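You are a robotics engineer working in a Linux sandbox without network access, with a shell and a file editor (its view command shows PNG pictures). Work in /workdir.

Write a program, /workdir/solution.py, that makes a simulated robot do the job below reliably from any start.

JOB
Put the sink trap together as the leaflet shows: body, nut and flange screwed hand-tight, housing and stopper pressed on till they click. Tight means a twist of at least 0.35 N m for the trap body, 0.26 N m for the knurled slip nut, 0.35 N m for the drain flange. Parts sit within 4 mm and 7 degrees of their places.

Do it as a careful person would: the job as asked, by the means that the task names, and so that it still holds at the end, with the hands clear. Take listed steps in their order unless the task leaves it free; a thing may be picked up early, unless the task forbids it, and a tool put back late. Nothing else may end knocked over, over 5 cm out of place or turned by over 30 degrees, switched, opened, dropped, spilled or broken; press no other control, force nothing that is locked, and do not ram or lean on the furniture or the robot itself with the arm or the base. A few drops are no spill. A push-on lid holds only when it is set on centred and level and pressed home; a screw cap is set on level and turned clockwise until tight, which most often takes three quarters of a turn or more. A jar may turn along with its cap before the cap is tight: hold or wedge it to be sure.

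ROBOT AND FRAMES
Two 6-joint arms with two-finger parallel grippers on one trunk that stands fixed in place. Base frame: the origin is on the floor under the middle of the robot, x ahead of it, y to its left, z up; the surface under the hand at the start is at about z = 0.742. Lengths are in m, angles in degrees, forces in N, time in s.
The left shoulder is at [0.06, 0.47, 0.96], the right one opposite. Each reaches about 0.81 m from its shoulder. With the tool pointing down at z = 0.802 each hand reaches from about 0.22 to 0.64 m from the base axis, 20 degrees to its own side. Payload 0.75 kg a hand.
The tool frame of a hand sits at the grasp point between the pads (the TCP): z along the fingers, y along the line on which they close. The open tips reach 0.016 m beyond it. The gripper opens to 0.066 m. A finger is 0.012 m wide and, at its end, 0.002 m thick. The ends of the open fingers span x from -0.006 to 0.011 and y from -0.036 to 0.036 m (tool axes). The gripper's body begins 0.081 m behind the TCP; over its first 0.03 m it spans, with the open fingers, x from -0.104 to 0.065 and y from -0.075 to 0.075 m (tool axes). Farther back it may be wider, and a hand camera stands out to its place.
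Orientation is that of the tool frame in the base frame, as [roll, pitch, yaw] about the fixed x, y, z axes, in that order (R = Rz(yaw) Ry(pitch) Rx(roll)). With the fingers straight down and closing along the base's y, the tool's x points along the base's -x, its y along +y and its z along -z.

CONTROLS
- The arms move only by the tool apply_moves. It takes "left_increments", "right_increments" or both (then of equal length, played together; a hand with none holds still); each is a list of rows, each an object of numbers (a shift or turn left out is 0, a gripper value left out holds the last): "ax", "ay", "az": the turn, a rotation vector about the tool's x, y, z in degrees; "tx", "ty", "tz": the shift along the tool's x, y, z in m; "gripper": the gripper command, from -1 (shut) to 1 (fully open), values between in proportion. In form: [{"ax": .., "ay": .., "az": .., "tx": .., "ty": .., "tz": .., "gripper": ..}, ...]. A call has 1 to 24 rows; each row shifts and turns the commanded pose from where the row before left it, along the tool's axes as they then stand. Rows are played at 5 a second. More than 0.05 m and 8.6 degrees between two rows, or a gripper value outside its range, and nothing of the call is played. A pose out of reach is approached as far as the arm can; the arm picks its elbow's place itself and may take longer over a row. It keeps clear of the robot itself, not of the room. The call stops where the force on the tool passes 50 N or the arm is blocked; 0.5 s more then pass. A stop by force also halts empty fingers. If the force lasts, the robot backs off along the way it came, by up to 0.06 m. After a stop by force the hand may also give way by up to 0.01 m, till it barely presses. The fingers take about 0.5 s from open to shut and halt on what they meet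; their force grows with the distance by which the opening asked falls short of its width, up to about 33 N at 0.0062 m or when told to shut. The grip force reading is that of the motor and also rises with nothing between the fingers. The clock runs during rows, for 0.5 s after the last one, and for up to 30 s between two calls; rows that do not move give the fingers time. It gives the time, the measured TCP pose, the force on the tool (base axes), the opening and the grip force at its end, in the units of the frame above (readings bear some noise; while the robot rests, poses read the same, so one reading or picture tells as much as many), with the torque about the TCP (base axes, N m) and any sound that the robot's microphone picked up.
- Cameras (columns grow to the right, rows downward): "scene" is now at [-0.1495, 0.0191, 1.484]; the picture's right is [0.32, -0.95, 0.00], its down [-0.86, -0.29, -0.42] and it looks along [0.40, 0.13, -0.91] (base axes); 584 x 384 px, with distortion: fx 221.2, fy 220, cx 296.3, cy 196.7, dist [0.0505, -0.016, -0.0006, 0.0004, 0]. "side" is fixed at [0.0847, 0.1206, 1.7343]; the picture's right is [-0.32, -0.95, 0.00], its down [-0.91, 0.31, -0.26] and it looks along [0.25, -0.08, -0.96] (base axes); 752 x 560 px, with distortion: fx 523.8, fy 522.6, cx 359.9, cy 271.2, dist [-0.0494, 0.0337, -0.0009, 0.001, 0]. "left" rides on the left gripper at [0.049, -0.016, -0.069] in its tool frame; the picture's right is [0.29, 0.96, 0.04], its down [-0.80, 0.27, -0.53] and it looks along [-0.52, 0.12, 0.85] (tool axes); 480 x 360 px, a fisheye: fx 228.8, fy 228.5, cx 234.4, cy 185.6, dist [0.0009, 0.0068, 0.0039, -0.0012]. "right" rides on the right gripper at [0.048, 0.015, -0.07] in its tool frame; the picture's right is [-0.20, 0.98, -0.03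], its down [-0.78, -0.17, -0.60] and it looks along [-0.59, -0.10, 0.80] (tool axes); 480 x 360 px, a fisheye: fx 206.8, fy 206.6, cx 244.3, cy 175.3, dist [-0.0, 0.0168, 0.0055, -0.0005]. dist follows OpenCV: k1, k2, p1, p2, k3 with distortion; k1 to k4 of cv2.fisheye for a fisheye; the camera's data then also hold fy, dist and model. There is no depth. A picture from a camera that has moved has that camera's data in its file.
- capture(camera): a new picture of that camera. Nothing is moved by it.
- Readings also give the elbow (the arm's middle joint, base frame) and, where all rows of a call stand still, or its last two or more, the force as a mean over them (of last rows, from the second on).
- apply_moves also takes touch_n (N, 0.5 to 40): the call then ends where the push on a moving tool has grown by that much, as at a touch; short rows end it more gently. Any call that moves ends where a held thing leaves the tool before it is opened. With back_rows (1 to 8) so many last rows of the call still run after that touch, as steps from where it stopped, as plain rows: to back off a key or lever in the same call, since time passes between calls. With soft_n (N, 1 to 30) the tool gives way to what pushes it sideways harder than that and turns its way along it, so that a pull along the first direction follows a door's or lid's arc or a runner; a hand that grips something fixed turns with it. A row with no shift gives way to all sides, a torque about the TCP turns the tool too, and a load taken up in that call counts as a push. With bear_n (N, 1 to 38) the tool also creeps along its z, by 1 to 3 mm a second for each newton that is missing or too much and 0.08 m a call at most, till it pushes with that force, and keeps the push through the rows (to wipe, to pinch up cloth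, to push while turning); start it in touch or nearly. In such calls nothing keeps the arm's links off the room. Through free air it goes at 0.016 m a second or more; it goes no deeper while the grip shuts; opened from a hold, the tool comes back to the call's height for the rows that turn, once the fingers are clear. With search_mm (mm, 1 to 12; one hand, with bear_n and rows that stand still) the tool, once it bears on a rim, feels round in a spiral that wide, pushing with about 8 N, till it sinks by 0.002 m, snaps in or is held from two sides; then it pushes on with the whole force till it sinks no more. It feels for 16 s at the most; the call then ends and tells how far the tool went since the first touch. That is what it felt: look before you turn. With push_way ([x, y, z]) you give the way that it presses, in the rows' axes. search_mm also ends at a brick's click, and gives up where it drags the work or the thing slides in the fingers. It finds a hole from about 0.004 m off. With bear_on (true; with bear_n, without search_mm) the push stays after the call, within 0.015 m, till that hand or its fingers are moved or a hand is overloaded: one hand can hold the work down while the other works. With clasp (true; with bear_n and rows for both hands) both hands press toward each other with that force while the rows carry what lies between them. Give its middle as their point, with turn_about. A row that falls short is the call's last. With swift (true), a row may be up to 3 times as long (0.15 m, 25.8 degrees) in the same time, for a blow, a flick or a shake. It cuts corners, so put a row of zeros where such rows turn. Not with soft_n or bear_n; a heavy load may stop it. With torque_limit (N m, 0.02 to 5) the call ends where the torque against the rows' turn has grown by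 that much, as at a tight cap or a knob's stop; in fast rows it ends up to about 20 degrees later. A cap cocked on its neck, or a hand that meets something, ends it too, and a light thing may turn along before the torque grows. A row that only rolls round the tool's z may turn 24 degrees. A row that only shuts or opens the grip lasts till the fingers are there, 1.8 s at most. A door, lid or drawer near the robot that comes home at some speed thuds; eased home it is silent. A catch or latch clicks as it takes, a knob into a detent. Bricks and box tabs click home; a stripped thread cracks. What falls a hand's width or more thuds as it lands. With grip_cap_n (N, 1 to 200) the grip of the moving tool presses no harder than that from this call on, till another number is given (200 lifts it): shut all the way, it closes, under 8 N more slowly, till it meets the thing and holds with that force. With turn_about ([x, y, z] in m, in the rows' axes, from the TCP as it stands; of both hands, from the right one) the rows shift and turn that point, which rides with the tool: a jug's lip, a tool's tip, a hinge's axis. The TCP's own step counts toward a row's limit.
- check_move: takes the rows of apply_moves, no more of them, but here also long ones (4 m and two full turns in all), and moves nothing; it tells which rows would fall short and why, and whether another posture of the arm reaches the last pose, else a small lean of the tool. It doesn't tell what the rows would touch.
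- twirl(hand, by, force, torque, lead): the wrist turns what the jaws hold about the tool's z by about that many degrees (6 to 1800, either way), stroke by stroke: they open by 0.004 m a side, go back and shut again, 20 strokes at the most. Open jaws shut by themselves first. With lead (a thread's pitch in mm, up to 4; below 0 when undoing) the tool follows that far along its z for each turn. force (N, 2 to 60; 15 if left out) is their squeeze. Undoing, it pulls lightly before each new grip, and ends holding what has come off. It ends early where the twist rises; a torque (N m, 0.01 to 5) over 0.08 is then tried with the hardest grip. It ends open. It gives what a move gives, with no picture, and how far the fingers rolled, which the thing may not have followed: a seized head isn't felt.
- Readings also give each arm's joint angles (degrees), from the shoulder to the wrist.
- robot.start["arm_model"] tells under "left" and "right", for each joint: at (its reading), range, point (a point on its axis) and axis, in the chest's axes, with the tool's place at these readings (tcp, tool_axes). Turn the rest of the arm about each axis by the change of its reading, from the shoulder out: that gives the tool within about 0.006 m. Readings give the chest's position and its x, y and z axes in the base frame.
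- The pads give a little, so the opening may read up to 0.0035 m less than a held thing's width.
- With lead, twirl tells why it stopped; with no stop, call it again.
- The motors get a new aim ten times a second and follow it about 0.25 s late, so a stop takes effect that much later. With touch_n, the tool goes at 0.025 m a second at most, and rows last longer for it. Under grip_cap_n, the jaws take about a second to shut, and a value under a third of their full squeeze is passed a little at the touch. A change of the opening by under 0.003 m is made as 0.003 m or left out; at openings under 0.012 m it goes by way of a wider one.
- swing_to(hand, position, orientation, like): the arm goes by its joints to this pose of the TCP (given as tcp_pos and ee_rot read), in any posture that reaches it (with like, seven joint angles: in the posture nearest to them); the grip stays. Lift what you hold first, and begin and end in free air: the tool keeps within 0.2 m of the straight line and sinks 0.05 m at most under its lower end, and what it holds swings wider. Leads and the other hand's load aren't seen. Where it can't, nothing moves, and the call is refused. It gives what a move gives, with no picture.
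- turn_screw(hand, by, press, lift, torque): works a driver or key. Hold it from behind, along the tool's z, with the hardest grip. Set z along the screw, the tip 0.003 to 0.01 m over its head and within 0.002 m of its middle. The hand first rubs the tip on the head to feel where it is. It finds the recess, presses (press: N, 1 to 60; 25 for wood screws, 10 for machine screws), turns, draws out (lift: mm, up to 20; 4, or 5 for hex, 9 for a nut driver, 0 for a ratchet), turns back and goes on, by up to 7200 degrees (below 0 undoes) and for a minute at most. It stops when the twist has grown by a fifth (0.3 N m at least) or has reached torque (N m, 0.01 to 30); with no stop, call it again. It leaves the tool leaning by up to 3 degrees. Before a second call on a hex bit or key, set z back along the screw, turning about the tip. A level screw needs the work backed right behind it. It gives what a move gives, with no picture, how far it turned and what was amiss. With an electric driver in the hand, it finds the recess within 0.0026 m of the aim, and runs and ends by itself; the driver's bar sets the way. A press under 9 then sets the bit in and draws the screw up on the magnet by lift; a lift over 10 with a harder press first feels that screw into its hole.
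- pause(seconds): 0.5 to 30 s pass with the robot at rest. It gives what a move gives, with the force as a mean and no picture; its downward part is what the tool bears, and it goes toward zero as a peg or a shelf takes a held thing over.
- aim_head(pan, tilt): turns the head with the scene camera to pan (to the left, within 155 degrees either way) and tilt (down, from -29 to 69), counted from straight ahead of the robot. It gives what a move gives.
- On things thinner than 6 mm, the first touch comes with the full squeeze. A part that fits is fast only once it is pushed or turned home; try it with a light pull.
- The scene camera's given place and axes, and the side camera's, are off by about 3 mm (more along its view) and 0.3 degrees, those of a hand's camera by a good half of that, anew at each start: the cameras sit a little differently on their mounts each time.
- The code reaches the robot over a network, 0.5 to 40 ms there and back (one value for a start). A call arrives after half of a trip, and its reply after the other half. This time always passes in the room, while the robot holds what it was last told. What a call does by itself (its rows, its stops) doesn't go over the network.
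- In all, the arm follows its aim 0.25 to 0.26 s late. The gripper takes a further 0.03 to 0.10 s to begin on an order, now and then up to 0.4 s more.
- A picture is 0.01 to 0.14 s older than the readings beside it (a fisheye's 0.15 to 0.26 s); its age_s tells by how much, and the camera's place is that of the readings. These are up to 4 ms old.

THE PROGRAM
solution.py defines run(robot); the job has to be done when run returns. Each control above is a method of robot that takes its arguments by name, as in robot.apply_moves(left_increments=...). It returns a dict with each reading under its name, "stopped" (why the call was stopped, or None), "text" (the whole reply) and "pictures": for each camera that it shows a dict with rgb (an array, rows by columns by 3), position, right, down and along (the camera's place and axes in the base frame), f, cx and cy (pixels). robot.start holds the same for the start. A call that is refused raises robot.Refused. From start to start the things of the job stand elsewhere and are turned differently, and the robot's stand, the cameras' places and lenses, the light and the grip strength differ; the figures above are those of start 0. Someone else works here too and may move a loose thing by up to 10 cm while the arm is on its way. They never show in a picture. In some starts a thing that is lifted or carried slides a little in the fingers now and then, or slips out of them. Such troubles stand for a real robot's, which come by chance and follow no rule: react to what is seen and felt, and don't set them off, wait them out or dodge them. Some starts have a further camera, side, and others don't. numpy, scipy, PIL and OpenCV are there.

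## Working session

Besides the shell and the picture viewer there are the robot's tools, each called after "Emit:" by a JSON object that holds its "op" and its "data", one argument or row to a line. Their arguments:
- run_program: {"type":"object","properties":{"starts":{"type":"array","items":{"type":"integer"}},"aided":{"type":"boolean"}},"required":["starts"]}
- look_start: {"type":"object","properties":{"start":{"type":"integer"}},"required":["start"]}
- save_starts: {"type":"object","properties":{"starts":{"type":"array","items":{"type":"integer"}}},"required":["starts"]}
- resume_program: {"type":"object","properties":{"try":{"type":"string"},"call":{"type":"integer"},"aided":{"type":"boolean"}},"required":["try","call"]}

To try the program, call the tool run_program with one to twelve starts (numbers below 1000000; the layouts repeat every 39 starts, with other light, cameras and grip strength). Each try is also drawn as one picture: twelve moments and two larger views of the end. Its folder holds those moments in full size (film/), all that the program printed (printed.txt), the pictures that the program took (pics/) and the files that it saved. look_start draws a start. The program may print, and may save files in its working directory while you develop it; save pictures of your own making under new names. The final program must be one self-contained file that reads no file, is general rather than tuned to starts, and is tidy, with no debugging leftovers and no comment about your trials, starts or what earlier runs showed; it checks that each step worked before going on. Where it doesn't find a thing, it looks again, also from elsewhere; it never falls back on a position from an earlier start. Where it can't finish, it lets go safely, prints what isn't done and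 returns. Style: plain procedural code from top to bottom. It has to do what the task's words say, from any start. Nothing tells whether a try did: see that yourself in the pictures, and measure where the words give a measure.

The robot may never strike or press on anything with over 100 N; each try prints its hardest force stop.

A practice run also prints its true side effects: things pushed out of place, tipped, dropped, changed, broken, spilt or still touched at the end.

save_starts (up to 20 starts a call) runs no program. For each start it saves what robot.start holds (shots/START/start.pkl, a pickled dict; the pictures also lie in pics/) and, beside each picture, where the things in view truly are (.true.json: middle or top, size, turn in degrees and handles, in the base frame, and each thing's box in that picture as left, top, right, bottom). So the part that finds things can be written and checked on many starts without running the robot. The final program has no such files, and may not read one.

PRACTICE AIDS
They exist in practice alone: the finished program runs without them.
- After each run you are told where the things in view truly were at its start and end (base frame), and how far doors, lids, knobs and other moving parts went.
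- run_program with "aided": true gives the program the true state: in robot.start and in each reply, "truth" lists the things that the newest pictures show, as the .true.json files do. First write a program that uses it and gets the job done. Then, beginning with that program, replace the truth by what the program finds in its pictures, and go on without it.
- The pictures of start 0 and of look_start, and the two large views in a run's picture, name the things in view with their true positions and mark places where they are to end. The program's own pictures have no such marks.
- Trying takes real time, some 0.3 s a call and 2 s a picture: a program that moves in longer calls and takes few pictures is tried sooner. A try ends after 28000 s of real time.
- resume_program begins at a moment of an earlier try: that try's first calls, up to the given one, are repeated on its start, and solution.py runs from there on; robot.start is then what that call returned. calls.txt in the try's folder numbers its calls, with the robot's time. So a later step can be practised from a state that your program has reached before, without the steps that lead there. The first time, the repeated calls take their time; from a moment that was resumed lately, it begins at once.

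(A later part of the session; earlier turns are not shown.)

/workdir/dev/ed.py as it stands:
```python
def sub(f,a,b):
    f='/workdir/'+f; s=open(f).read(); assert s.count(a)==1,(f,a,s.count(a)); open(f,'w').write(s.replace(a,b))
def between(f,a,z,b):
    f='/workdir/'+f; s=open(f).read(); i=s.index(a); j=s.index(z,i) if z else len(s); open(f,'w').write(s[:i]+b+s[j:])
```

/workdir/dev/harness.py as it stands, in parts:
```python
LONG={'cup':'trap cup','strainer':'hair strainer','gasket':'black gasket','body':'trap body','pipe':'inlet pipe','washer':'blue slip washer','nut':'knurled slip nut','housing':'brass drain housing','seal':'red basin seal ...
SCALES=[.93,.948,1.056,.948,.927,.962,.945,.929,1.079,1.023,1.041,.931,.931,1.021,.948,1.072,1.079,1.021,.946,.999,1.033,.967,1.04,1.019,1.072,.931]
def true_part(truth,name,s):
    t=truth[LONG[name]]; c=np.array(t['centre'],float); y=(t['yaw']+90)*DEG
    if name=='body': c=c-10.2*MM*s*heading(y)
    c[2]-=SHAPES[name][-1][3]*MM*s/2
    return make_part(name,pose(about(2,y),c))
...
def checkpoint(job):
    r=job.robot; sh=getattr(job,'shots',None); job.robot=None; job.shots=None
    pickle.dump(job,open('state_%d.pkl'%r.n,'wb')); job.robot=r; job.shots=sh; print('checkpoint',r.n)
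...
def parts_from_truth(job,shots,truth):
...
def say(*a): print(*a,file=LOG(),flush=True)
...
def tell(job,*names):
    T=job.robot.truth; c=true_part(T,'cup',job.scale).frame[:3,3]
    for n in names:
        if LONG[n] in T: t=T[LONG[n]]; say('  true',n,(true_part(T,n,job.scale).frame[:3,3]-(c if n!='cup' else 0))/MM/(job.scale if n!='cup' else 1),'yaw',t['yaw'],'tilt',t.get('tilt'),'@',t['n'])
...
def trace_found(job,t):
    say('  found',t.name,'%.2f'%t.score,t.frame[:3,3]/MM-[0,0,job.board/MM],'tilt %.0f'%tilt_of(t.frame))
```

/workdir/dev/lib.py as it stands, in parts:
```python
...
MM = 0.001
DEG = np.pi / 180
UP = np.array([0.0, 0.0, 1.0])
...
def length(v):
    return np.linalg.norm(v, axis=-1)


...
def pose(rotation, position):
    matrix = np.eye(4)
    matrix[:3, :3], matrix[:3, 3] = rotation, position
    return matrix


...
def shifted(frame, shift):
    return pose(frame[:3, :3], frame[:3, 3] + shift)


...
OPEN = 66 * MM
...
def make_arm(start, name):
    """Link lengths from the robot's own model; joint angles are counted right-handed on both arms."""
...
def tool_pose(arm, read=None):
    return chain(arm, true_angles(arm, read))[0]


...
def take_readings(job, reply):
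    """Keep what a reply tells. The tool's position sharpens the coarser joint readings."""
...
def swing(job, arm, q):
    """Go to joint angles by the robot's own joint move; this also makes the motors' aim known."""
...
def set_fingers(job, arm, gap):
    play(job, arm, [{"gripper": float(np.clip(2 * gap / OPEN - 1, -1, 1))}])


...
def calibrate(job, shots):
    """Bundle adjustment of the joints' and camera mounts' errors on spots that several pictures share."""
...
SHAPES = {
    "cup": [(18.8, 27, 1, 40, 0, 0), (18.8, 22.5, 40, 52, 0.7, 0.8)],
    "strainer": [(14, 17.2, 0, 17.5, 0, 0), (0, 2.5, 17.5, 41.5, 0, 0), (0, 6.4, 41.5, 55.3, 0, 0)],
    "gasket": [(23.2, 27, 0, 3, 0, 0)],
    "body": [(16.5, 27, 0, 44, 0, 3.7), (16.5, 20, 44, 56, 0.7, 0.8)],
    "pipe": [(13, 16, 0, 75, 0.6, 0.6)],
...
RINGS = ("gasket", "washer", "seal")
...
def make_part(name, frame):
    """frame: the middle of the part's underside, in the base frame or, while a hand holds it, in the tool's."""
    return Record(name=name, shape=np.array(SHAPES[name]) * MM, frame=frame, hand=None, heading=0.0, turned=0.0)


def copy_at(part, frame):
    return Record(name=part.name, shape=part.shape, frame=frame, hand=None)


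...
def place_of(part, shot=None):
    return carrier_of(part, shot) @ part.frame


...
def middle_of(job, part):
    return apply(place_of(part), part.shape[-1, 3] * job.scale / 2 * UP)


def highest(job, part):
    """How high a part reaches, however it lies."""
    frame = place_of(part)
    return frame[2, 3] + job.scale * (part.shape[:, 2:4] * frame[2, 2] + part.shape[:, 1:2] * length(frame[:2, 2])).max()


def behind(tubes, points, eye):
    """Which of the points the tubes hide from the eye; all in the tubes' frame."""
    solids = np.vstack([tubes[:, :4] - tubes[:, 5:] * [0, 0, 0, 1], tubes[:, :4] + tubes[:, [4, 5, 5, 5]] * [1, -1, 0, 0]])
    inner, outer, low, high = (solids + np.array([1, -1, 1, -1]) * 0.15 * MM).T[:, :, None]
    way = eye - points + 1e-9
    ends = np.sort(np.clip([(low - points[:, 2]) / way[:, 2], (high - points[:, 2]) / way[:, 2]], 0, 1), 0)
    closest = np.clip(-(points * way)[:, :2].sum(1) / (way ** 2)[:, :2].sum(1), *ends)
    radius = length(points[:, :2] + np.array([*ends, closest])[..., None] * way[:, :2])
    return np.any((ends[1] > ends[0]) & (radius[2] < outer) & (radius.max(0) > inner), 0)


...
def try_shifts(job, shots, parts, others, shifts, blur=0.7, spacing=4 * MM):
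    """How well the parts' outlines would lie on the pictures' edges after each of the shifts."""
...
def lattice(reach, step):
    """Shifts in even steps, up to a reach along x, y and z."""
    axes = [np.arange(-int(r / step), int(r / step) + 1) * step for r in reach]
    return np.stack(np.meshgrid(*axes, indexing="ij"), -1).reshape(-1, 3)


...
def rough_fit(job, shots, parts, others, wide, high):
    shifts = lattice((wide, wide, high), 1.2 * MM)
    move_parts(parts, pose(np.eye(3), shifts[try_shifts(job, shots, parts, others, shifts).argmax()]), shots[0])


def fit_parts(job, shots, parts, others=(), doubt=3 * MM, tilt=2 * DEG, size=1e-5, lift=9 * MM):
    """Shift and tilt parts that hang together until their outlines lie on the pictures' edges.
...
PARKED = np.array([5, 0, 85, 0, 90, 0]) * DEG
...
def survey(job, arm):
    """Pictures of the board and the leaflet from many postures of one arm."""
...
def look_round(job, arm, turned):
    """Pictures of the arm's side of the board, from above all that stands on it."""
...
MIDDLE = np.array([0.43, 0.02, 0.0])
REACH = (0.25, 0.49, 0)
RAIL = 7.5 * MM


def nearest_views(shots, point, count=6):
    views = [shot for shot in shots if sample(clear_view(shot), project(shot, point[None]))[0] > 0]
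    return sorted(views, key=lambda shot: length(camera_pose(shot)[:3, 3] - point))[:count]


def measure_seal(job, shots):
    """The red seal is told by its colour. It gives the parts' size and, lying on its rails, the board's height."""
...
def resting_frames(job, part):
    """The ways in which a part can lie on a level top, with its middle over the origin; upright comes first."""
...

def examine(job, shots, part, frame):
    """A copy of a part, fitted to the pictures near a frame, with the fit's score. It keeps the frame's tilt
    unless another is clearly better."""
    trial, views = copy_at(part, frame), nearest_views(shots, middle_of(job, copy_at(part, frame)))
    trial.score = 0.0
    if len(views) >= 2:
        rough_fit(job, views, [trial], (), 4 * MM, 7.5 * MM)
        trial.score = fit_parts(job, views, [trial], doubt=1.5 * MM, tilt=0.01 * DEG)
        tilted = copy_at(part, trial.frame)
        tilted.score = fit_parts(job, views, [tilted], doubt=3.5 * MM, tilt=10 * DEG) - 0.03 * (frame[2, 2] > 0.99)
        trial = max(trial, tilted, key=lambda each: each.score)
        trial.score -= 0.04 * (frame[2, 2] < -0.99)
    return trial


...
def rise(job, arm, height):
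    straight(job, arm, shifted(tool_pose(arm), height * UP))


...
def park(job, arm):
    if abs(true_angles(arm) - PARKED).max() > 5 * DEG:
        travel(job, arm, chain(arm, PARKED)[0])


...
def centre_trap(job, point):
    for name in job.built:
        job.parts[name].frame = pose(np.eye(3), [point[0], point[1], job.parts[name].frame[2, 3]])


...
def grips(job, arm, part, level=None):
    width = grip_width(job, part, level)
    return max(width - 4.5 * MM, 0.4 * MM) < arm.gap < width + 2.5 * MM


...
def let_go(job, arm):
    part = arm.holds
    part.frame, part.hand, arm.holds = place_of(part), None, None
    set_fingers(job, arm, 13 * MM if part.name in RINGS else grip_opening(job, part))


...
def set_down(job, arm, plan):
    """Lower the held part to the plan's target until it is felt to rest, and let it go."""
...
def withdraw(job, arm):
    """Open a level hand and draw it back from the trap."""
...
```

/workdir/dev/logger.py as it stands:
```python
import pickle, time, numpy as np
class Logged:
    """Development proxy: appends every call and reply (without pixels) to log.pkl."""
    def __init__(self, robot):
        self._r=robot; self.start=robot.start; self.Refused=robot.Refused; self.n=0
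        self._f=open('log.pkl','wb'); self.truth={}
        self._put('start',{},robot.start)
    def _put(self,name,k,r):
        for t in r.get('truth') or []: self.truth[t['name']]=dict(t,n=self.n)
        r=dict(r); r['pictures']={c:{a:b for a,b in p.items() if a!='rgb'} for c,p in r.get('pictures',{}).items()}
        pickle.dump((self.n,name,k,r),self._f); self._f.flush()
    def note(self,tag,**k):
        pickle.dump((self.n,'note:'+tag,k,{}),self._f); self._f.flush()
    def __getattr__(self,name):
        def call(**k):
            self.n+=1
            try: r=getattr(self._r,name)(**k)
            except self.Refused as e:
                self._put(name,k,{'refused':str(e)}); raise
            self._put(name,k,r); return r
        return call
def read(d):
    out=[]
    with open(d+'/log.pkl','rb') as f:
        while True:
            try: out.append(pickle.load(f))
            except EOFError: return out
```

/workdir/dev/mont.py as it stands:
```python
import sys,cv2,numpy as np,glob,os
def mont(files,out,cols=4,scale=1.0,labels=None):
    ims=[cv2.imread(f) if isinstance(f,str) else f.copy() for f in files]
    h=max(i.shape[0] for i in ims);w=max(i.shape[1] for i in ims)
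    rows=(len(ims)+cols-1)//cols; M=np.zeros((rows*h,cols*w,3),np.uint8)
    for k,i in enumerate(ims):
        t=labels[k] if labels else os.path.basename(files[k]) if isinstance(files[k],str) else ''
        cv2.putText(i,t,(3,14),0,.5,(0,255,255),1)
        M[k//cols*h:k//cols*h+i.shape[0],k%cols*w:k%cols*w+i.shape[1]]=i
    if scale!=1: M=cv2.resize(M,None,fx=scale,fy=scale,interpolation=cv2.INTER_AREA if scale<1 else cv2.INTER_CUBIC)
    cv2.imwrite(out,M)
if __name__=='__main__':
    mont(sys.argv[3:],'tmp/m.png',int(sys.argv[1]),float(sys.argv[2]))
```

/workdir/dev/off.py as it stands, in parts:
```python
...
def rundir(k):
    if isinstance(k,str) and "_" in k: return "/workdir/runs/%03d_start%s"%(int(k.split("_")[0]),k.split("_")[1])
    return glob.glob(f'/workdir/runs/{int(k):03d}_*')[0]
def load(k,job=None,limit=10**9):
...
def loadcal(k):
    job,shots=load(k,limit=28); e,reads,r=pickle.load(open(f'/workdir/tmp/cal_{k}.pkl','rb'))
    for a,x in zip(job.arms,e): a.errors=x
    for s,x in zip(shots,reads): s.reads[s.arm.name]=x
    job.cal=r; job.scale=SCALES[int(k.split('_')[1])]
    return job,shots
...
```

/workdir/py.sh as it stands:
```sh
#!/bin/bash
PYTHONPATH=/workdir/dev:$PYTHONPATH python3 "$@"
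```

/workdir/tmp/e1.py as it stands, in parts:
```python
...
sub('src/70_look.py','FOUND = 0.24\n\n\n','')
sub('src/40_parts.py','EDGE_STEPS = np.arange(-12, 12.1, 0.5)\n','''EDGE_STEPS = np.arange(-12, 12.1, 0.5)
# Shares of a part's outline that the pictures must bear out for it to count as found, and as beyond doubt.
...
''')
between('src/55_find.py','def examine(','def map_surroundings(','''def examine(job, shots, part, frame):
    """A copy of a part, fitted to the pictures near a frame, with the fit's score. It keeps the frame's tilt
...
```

View /workdir/tmp/m.png

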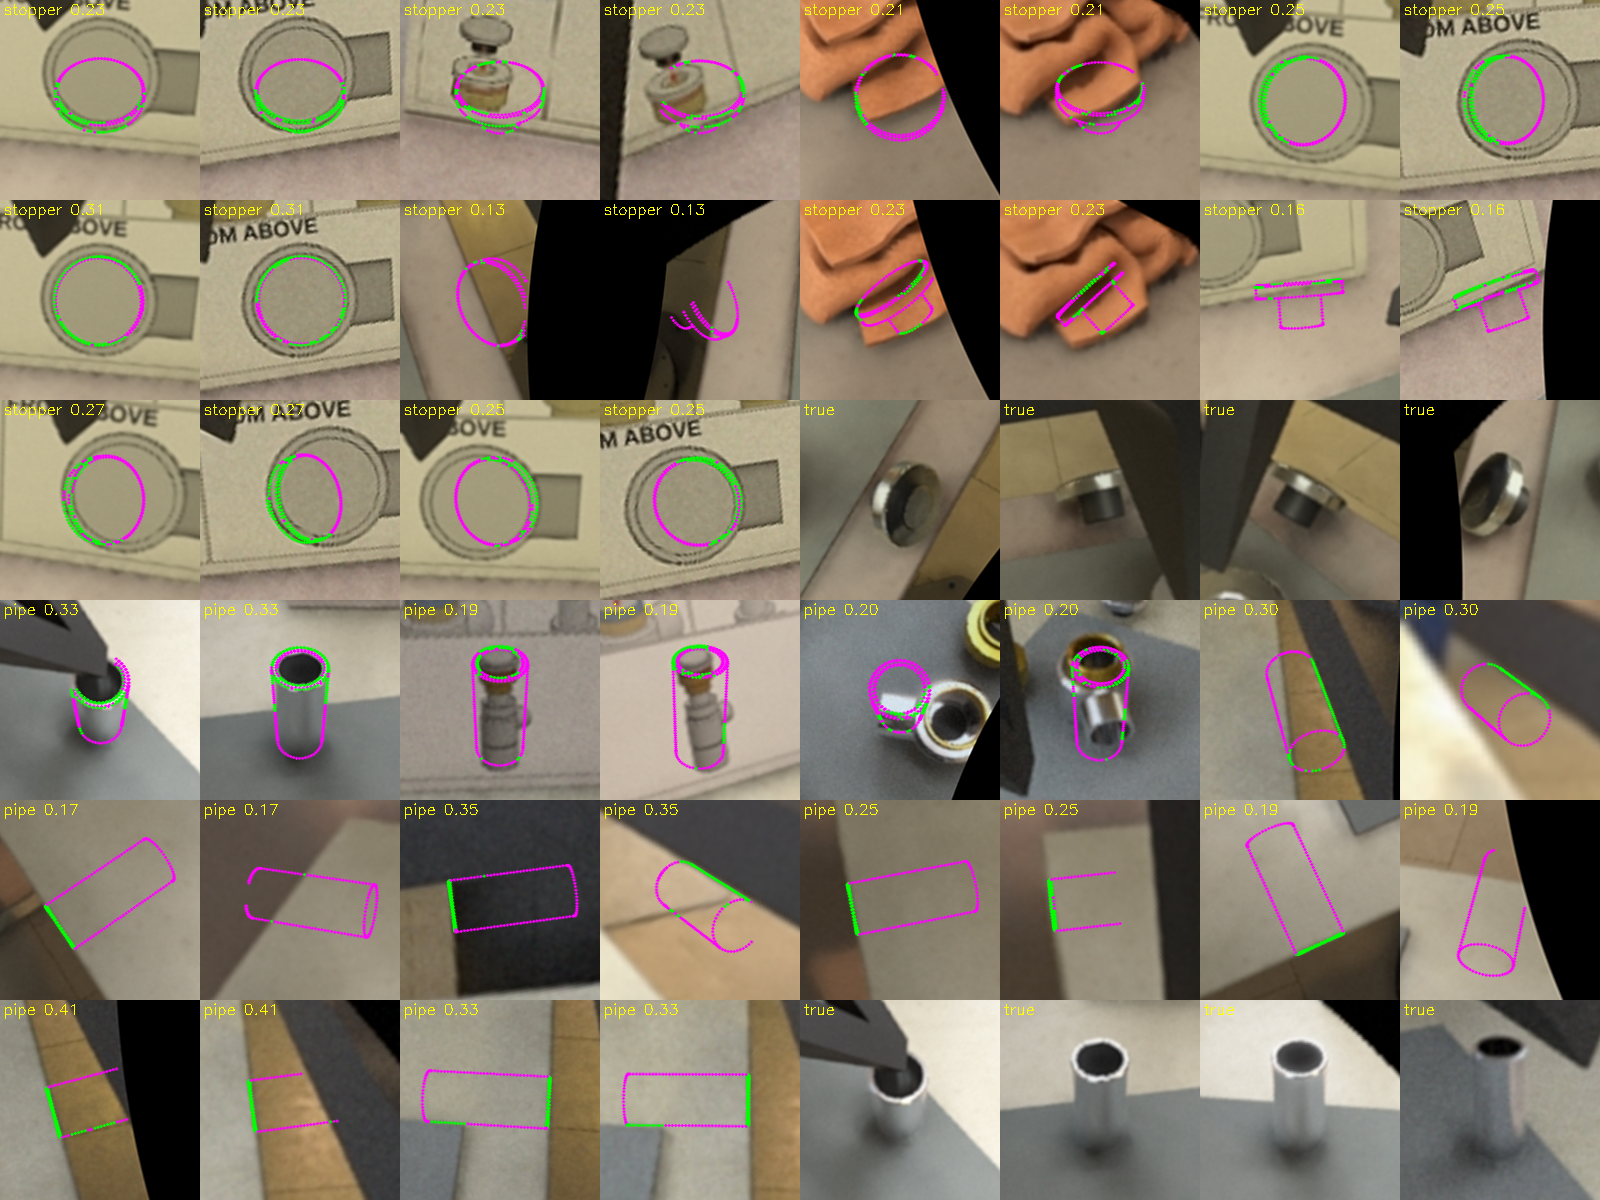

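```bash
cd /workdir && cat > tmp/d4.py <<'E'
from off import *
ims=[]
for k in '8_0 8_2 8_3 8_8 8_15 33_1 33_5 33_10'.split():
    r=pickle.load(open(f'/workdir/tmp/cal_{k}.pkl','rb'))[2]; P=r.points; P=P[(P[:,2]>.70)&(P[:,2]<1.05)&(P[:,0]>.1)&(P[:,0]<1.0)&(abs(P[:,1])<.7)]
    im=np.full((360,560,3),255,np.uint8)
    for x in (.2,.4,.6,.8): cv2.line(im,(0,int((1-x)*400)),(560,int((1-x)*400)),(220,220,220))
    for p in P:
        c=cv2.applyColorMap(np.uint8([[np.clip((p[2]-.72)/.2*255,0,255)]]),cv2.COLORMAP_JET)[0,0].tolist()
        cv2.circle(im,(int((.7-p[1])*400),int((1-p[0])*400)),2,c,-1)
    cv2.putText(im,k,(5,350),0,.6,(0,0,0)); ims.append(im)
mont(ims,'/workdir/tmp/m.png',3,1)
E
./py.sh tmp/d4.py
```

```text
(no output)
```

View /workdir/tmp/m.png

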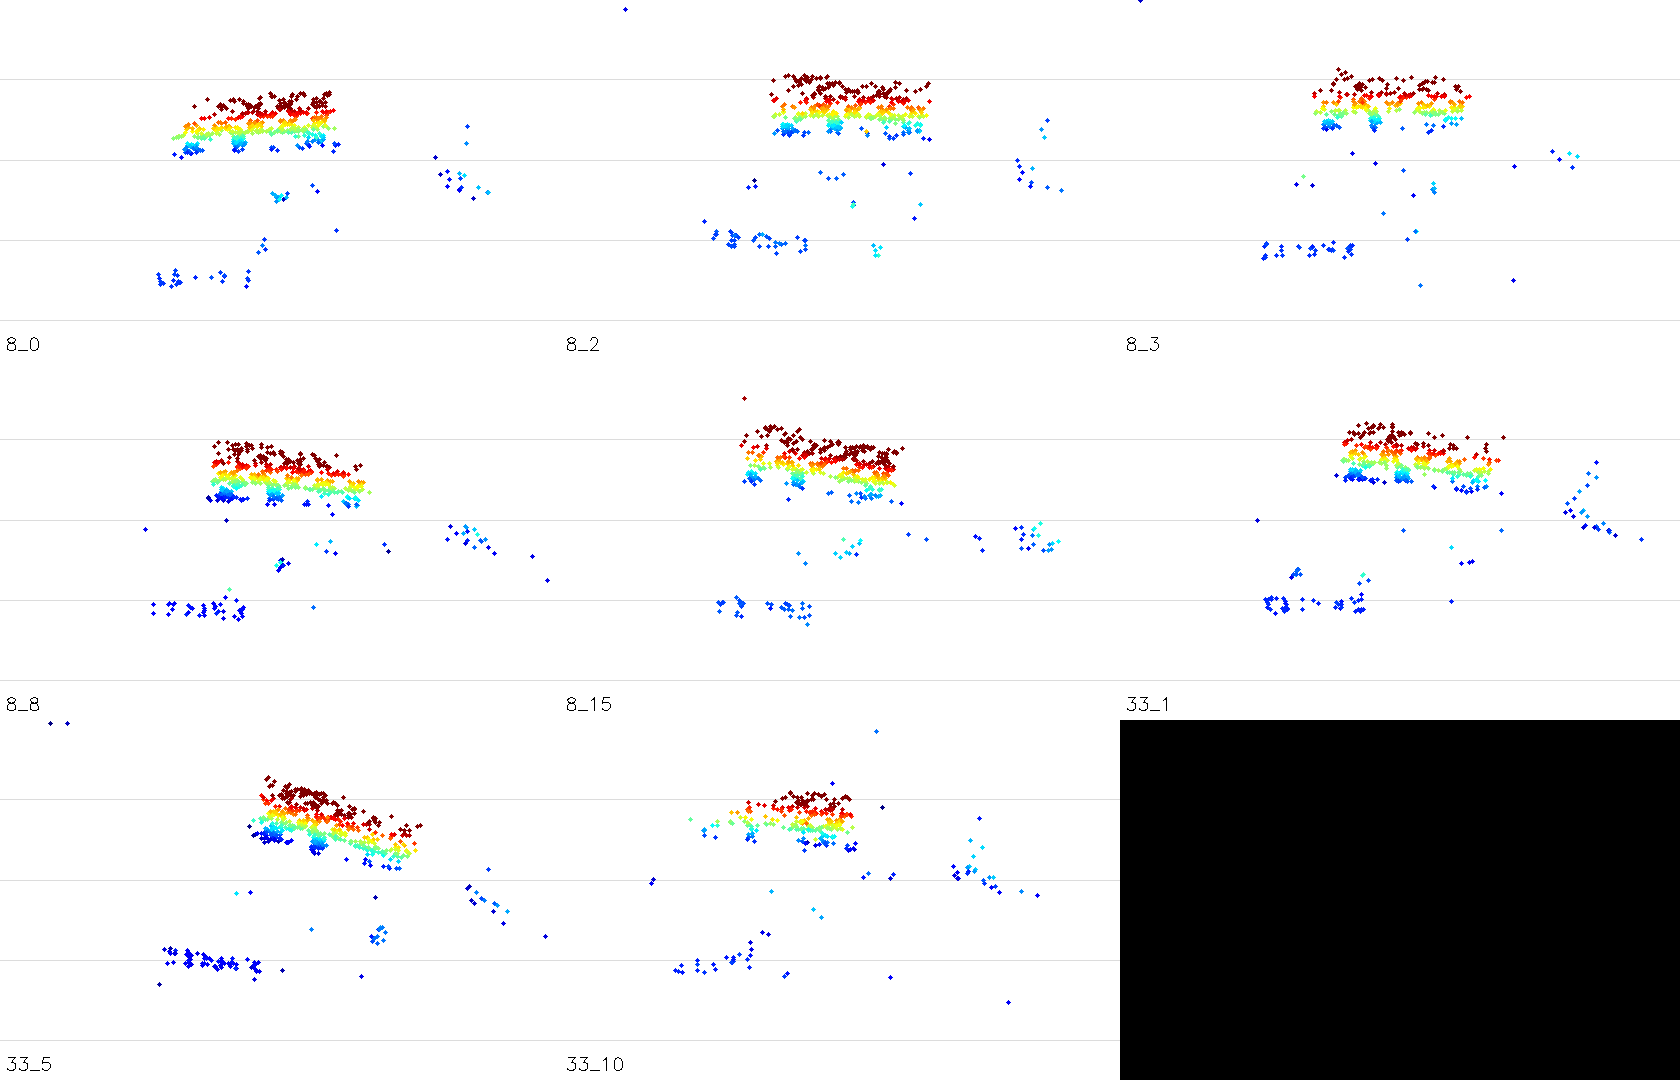

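```bash
cd /workdir && cat > tmp/e2.py <<'E'
from ed import *
between('src/55_find.py','def examine(',None,'''def standing_out(scores):
    """How far each score in a square of 3 mm steps exceeds those 6 mm off. An outline that merely lies along
    a straight edge, or in clutter, doesn't stand out."""
    ring = np.uint8(abs(length(lattice((2, 2, 0), 1)) - 2.1) < 0.2).reshape(5, 5)
    square = scores.reshape(int(np.sqrt(len(scores))), -1)
    return (square - 0.7 * cv2.dilate(square, ring, borderValue=1)).ravel()


def examine(job, shots, part, frame):
    """A copy of a part, fitted to the pictures near a frame, with the fit's merit. It keeps the frame's tilt
    unless another is clearly better."""
    trial, views = copy_at(part, frame), nearest_views(shots, middle_of(job, copy_at(part, frame)))
    trial.merit = 0.0
    if len(views) < 3:
        return trial
    rough_fit(job, views, [trial], (), 4 * MM, 7.5 * MM)
    score, level = fit_parts(job, views, [trial], doubt=1.5 * MM, tilt=0.01 * DEG), trial.frame
    tilted = fit_parts(job, views, [trial], doubt=3.5 * MM, tilt=10 * DEG) - 0.03 * (frame[2, 2] > 0.99)
    if tilted < score:
        trial.frame = level
    if abs(heights(job, trial)[0] - heights(job, copy_at(part, frame))[0]) < 11 * MM:
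        peak = standing_out(try_shifts(job, views, [trial], (), lattice((7 * MM, 7 * MM, 0), 3 * MM)))[12]
        trial.merit = max(score, tilted) + peak - 0.06 * (frame[2, 2] < -0.99)
    return trial


def search(job, shots, part, frames, taken):
    """The likeliest frames of a part all over the table, apart from places that are taken."""
    shifts, found, chosen = lattice((0.037, 0.037, 0), 3 * MM), [], []
    for tile in MIDDLE + job.board * UP + lattice(REACH, 0.06):
        views = nearest_views(shots, tile + part.shape[-1, 3] / 2 * UP, 4)
        free = KDTree(taken[:, :2]).query((tile + shifts)[:, :2])[0] > APART
        for frame in frames if free.any() else ():
            scores = free * standing_out(try_shifts(job, views, [copy_at(part, shifted(frame, tile))], (), shifts,
                                                    1.2, 7 * MM))
            found.append((scores.max(), shifted(frame, tile + shifts[scores.argmax()])))
    for _, frame in sorted(found, key=lambda place: -place[0])[:60]:
        if all(length((frame - other)[:3, 3]) > 20 * MM or length((frame - other)[:3, 2]) > 0.4 for other in chosen):
            chosen.append(frame)
    return chosen[:5 + len(frames) // 8]


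def locate(job, shots, lost, known):
    """Find parts anywhere on the table, first standing and then lying in any way; the best fits get their
    places first. Returns the names of those that don't show."""
    for upright, needed in ((True, PLAIN), (False, LIKELY)):
        taken, trials = np.vstack([job.leaflet] + [middle_of(job, part) for part in known]), []
        for part in lost:
            frames = resting_frames(job, part)
            frames = frames[:1] if upright else frames + [shifted(frame, -BOARD * UP) for frame in frames]
            trials += [(examine(job, shots, part, frame), part) for frame in search(job, shots, part, frames, taken)]
        for trial, part in sorted(trials, key=lambda pair: -pair[0].merit):
            trace_found(job, trial)
            if trial.merit > needed and all(
                    other is not part and length((middle_of(job, other) - middle_of(job, trial))[:2]) > APART
                    for other in known):
                part.frame, known = trial.frame, known + [part]
        lost = [part for part in lost if not any(part is other for other in known)]
    return [part.name for part in lost]


def leaflet_spots(spots):
    """The spots on the slanting plane behind the board, which bears most of them."""
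    spots = spots[(abs(spots - [0.72, 0.1, 0.88]) < [0.18, 0.5, 0.16]).all(1)]
    terms, miss = np.c_[spots[:, 1:], np.ones(len(spots))], np.zeros(len(spots))
    for _ in range(20):
        weight = 1 / np.hypot(miss, 2 * MM)
        miss = spots[:, 0] - terms @ np.linalg.lstsq(terms * weight[:, None], spots[:, 0] * weight, rcond=None)[0]
    return spots[abs(miss) < 4 * MM]


def map_surroundings(job, points):
    """Keep the spots of the leaflet and other scenery, the rails' place, and how far the board surely goes."""
    places = np.array([[*middle_of(job, part)[:2], heights(job, part)[0]] for part in job.parts.values()])
    above = points[:, 2] - job.board
    apart = KDTree(places[:, :2]).query(points[:, :2])[0]
    points = points[(above > 0.02) & (above < 0.27) & (points[:, 0] > 0.3) & ((apart > 0.06) | (above > 0.1))]
    job.scenery = KDTree(np.vstack([job.leaflet, points[KDTree(points).query(points, 5)[0][:, 4] < 0.04]]))
    job.rails = [job.parts[name].frame[:3, 3].copy() for name in RINGS]
    corners = cv2.convexHull(np.float32(places[places[:, 2] > job.board - BOARD / 2, :2]))[:, 0]
    job.board_outline = np.c_[corners, np.full(len(corners), job.board)]


def find_everything(job):
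    """Look round with both arms; learn their errors from the pictures, and find all the parts in them."""
    for arm in job.arms:
        swing(job, arm, PARKED)
    shots = [shot for arm in job.arms for shot in survey(job, arm)]
    spots = calibrate(job, shots).points
    job.leaflet = leaflet_spots(spots)
    measure_seal(job, shots)
    job.parts = {name: make_part(name, pose(np.eye(3), MIDDLE + job.board * UP)) for name in SHAPES}
    missing = locate(job, shots, list(job.parts.values()), [])
    map_surroundings(job, spots)
    if missing:
        look_again(job, job.parts[missing[0]])
        map_surroundings(job, spots)


def whole_trap(job):
    """The trap, as far as it is built, as one part."""
    cup = job.parts["cup"]
    tubes = np.vstack([job.parts[name].shape + (job.parts[name].frame - cup.frame)[2, 3] / job.scale
                       * np.array([0, 0, 1, 1, 0, 0]) for name in job.built if name not in RINGS + ("strainer",)])
    return Record(name="trap", shape=tubes[tubes[:, 3].argsort()], frame=cup.frame, hand=None)


def look_again(job, part):
    """Look over the whole board for what has moved or fallen, and from elsewhere if the trap or the part
    whose turn it is doesn't show."""
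    shots = []
    for turned in (0, 60):
        shots += [shot for arm in job.arms for shot in look_round(job, arm, turned)]
        things = [each for each in job.parts.values() if each.name not in job.built]
        things += [whole_trap(job)] if job.built else []
        lost, known = [], []
        for thing in things:
            trial = examine(job, shots, thing, thing.frame)
            trace_found(job, trial)
            if trial.merit > PLAIN and heights(job, trial)[0] < job.board + 15 * MM:
                thing.frame = trial.frame
                known.append(thing)
            else:
                lost.append(thing)
        missing = locate(job, shots, lost, known)
        if job.built and "trap" not in missing:
            if things[-1].frame[2, 2] < 0.99:
                raise RuntimeError("the trap doesn't stand upright")
            centre_trap(job, things[-1].frame[:3, 3])
        if not {"trap", part.name} & set(missing):
            return
    raise RuntimeError("no picture shows the " + " or the ".join(missing))
''')
sub('src/55_find.py','RAIL = 7.5 * MM\n','''RAIL = 7.5 * MM
BOARD = 5.5 * MM
APART = 28 * MM
# Merits of a fit from which a part counts as likely, and as plainly, found.
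LIKELY = 0.38
PLAIN = 0.48
''')
between('src/40_parts.py','def highest(','def behind(','''def heights(job, part):
    """How low and how high a part reaches, however it lies."""
    frame = place_of(part)
    along, across = part.shape[:, 2:4] * frame[2, 2], part.shape[:, 1:2] * length(frame[:2, 2])
    return frame[2, 3] + job.scale * np.array([(along - across).min(), (along + across).max()])


''')
import re,glob
for f in glob.glob('/workdir/src/*.py'):
    s=open(f).read(); open(f,'w').write(s.replace('highest(job, part)','heights(job, part)[1]'))
open('/workdir/src/90_run.py','w').write('''

# ---------------------------------------------------------------- the job

def stand_back(job):
    """From wherever a step has ended: let go of the trap, put back what a hand carries, and take both hands clear."""
    for arm in sorted(job.arms, key=lambda arm: -tool_pose(arm)[2, 2]):
        if arm.holds and grips(job, arm, arm.holds):
            rise(job, arm, 20 * MM)
            set_down(job, arm, arm.came_from)
        elif arm.holds:
            let_go(job, arm)
        withdraw(job, arm)
        set_fingers(job, arm, arm.gap + 12 * MM)
        rise(job, arm, 20 * MM)
        park(job, arm)
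        swing(job, arm, PARKED)


def attempt(job, name, *steps):
    """Take steps until one goes wrong; tells whether all of them worked."""
    try:
        for step, *things in steps:
            step(job, *things)
    except (RuntimeError, job.robot.Refused) as trouble:
        print("%s: %s" % (name, trouble))
        trace_trouble(job, trouble)
        return False
    return True


def run(robot):
    job = Record(robot=robot, arms=[make_arm(robot.start, name) for name in ("left", "right")], heard="", built=[])
    take_readings(job, robot.start)
    if not any(attempt(job, "looking round", [find_everything]) for _ in range(2)):
        print("Not done: the parts weren't all found, so nothing is put together.")
        return
    build_all(job, list(SHAPES))


def build_all(job, left):
    while left:
        part = job.parts[left[0]]
        if not (attempt(job, part.name, [add_part, part]) or any(
                attempt(job, part.name, [stand_back], [look_again, part], [add_part, part]) for _ in range(RETRIES))):
            break
        left.pop(0)
        trace_done(job, part)
    if not attempt(job, "standing back", [stand_back]):
        attempt(job, "letting go", *[[set_fingers, arm, OPEN] for arm in job.arms], [stand_back])
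    print("Not done: %s." % ", ".join(left) if left else "The trap is put together.")


RETRIES = 3
''')
open('/workdir/dev/harness.py','a').write('''def trace_trouble(job,e):
    import traceback
    print('   at call',job.robot.n); say(job.robot.n,'TROUBLE',e,[f.name for f in traceback.extract_tb(e.__traceback__)][1:])
    if job.robot.truth and hasattr(job,'scale'): job.robot.capture(camera='scene'); tell(job,*SHAPES)
def trace_done(job,part):
    print(part.name,'done at %.0f s'%job.reply['t'],end=' ')
    if job.robot.truth: tell(job,*job.built[-2:])
    checkpoint(job)
_run,_find=run,find_everything
def find_everything(job):
    _find(job); T=job.robot.truth
    if T:
        d=np.array([middle_of(job,p)-(T[LONG[n]]['centre'] if n!='body' else middle_of(job,true_part(T,n,job.scale))) for n,p in job.parts.items()]); job.off=np.median(d,0)
        print('off',job.off/MM,'worst %.1f'%(length(d-job.off).max()/MM),end=' ')
    print('scale %.3f'%job.scale,end=' '); checkpoint(job)
def run(robot): _run(Logged(robot))
''')
E
./py.sh tmp/e2.py && echo > tmp/t0.py && ./build.sh tmp/t0.py
cat > tmp/d2.py <<'E'
from off import *
import lib
for k in sys.argv[1:]:
    job,shots=loadcal(k); truth={t['name']:t for t in read(rundir(k))[0][3].get('truth',[])}; truth={**job.truth,**truth}
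    S=[]; lib.trace_found=lambda job,t:S.append(t)
    t=time.time(); measure_seal(job,shots); job.leaflet=leaflet_spots(job.cal.points)
    job.parts={n:make_part(n,np.eye(4)) for n in SHAPES}
    miss=locate(job,shots,list(job.parts.values()),[])
    C={n:np.array(truth[LONG[n]]['centre'] if n!='body' else middle_of(job,true_part(truth,n,job.scale))) for n in SHAPES}
    d=np.array([middle_of(job,p)-C[n] for n,p in job.parts.items()]); off=np.median(d,0)
    print(k,'scale %.3f (%.3f)'%(job.scale,SCALES[int(k.split('_')[1])]),'missing',miss,'off',off/MM,'worst %.1f'%(length(d-off).max()/MM),'%.0fs'%(time.time()-t))
    def who(t):
        m=min(C,key=lambda m:length((C[m]+off-middle_of(job,t))[:2])); return m if length((C[m]+off-middle_of(job,t))[:2])<.028 else '-'
    for tag,f in (('own  ',lambda t:who(t)==t.name),('other',lambda t:who(t) not in(t.name,'-')),('junk ',lambda t:who(t)=='-')):
        print('   ',tag,' '.join('%s %.2f'%(n[:4],max([t.merit for t in S if t.name==n and f(t)],default=0)) for n in SHAPES),flush=True)
E
./py.sh tmp/d2.py 8_15 33_5 8_0 > tmp/d2a.txt 2>&1 & ./py.sh tmp/d2.py 8_3 8_8 33_10 8_2 33_1 > tmp/d2b.txt 2>&1; wait; cat tmp/d2a.txt tmp/d2b.txt
```

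```text
Still running in the background as job /tmp/bash_jobs.1000/49a03833750b (pid 5332).
```

```bash
cd /workdir && cat tmp/d2a.txt tmp/d2b.txt
```

```text
8_15 scale 1.074 (1.072) missing [] off [ 5.26 -2.37  1.04] worst 3.2 190s
    own   cup 0.79 stra 0.99 gask 0.89 body 0.65 pipe 0.73 wash 0.95 nut 0.91 hous 0.79 seal 1.05 flan 0.79 stop 0.58
    other cup 0.44 stra 0.41 gask 0.63 body 0.50 pipe 0.30 wash 0.58 nut 0.51 hous 0.47 seal 0.54 flan 0.42 stop 0.79
    junk  cup 0.15 stra 0.00 gask 0.00 body 0.14 pipe 0.00 wash 0.00 nut 0.00 hous 0.00 seal 0.00 flan 0.00 stop 0.35
33_5 scale 0.966 (0.962) missing [] off [ 2.90 -1.77 -0.90] worst 1.9 78s
    own   cup 0.73 stra 0.80 gask 0.69 body 0.60 pipe 0.53 wash 0.80 nut 0.66 hous 0.70 seal 0.97 flan 0.81 stop 0.80
    other cup 0.44 stra 0.41 gask 0.57 body 0.51 pipe 0.31 wash 0.51 nut 0.51 hous 0.54 seal 0.44 flan 0.49 stop 0.66
    junk  cup 0.13 stra 0.00 gask 0.00 body 0.13 pipe 0.10 wash 0.00 nut 0.00 hous 0.00 seal 0.00 flan 0.00 stop 0.00
8_0 scale 0.933 (0.930) missing [] off [-0.87  1.06  0.87] worst 1.7 70s
    own   cup 0.76 stra 0.99 gask 0.93 body 0.66 pipe 0.78 wash 0.84 nut 0.77 hous 0.78 seal 1.02 flan 0.80 stop 0.62
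    other cup 0.51 stra 0.46 gask 0.67 body 0.55 pipe 0.23 wash 0.54 nut 0.56 hous 0.58 seal 0.56 flan 0.52 stop 0.55
    junk  cup 0.00 stra 0.00 gask 0.00 body 0.00 pipe 0.29 wash 0.00 nut 0.00 hous 0.00 seal 0.00 flan 0.00 stop 0.00
8_3 scale 0.946 (0.948) missing [] off [-1.54  4.02  4.04] worst 3.8 63s
    own   cup 0.85 stra 0.98 gask 0.86 body 0.68 pipe 0.87 wash 0.97 nut 0.87 hous 0.90 seal 1.07 flan 0.87 stop 0.86
    other cup 0.54 stra 0.44 gask 0.63 body 0.59 pipe 0.26 wash 0.55 nut 0.56 hous 0.57 seal 0.57 flan 0.55 stop 0.60
    junk  cup 0.19 stra 0.00 gask 0.00 body 0.13 pipe 0.14 wash 0.00 nut 0.00 hous 0.33 seal 0.00 flan 0.00 stop 0.00
8_8 scale 1.085 (1.079) missing [] off [-5.19  3.83  0.70] worst 6.0 82s
    own   cup 0.73 stra 1.08 gask 0.79 body 0.65 pipe 0.70 wash 0.88 nut 0.84 hous 0.84 seal 1.05 flan 0.91 stop 0.82
    other cup 0.44 stra 0.36 gask 0.60 body 0.53 pipe 0.00 wash 0.59 nut 0.52 hous 0.53 seal 0.47 flan 0.48 stop 0.67
    junk  cup 0.13 stra 0.00 gask 0.00 body 0.00 pipe 0.22 wash 0.00 nut 0.00 hous 0.00 seal 0.00 flan 0.00 stop 0.00
```

```bash
cd /workdir && kill -- -$(cat /tmp/bash_jobs.1000/49a03833750b/pid); timeout 200 ./py.sh - <<'E'
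from off import *
job,shots=loadcal('33_10'); truth={t['name']:t for t in read(rundir('33_10'))[0][3].get('truth',[])}; truth={**job.truth,**truth}
parts_from_truth(job,shots,truth); print(job.scale,job.board,job.parts['seal'].frame[:3,3])
for n,p in job.parts.items(): print(n,'%.2f'%examine(job,shots,p,p.frame).merit,end=' ')
measure_seal(job,shots); print(job.scale,job.board)
ims=[]
for s in shots[:6]+shots[14:20]:
    r,g,b=(s.rgb.astype('f4')+15).transpose(2,0,1); m=(r>1.9*g)&(r>1.9*b); im=s.rgb[...,::-1].copy(); im[m]=(0,255,0); ims.append(im)
mont(ims,'/workdir/tmp/m.png',4,.8)
E
```

```text
1.0467091078768123 0.7432466395415174 [ 0.40  0.25  0.75]
cup 0.79 strainer 0.78 gasket 0.62 body 0.68 pipe 0.70 washer 0.94 nut 0.74 housing 0.91 seal 1.04 flange 0.89 stopper 0.83 0.8978029036304426 0.7467953848219611
```

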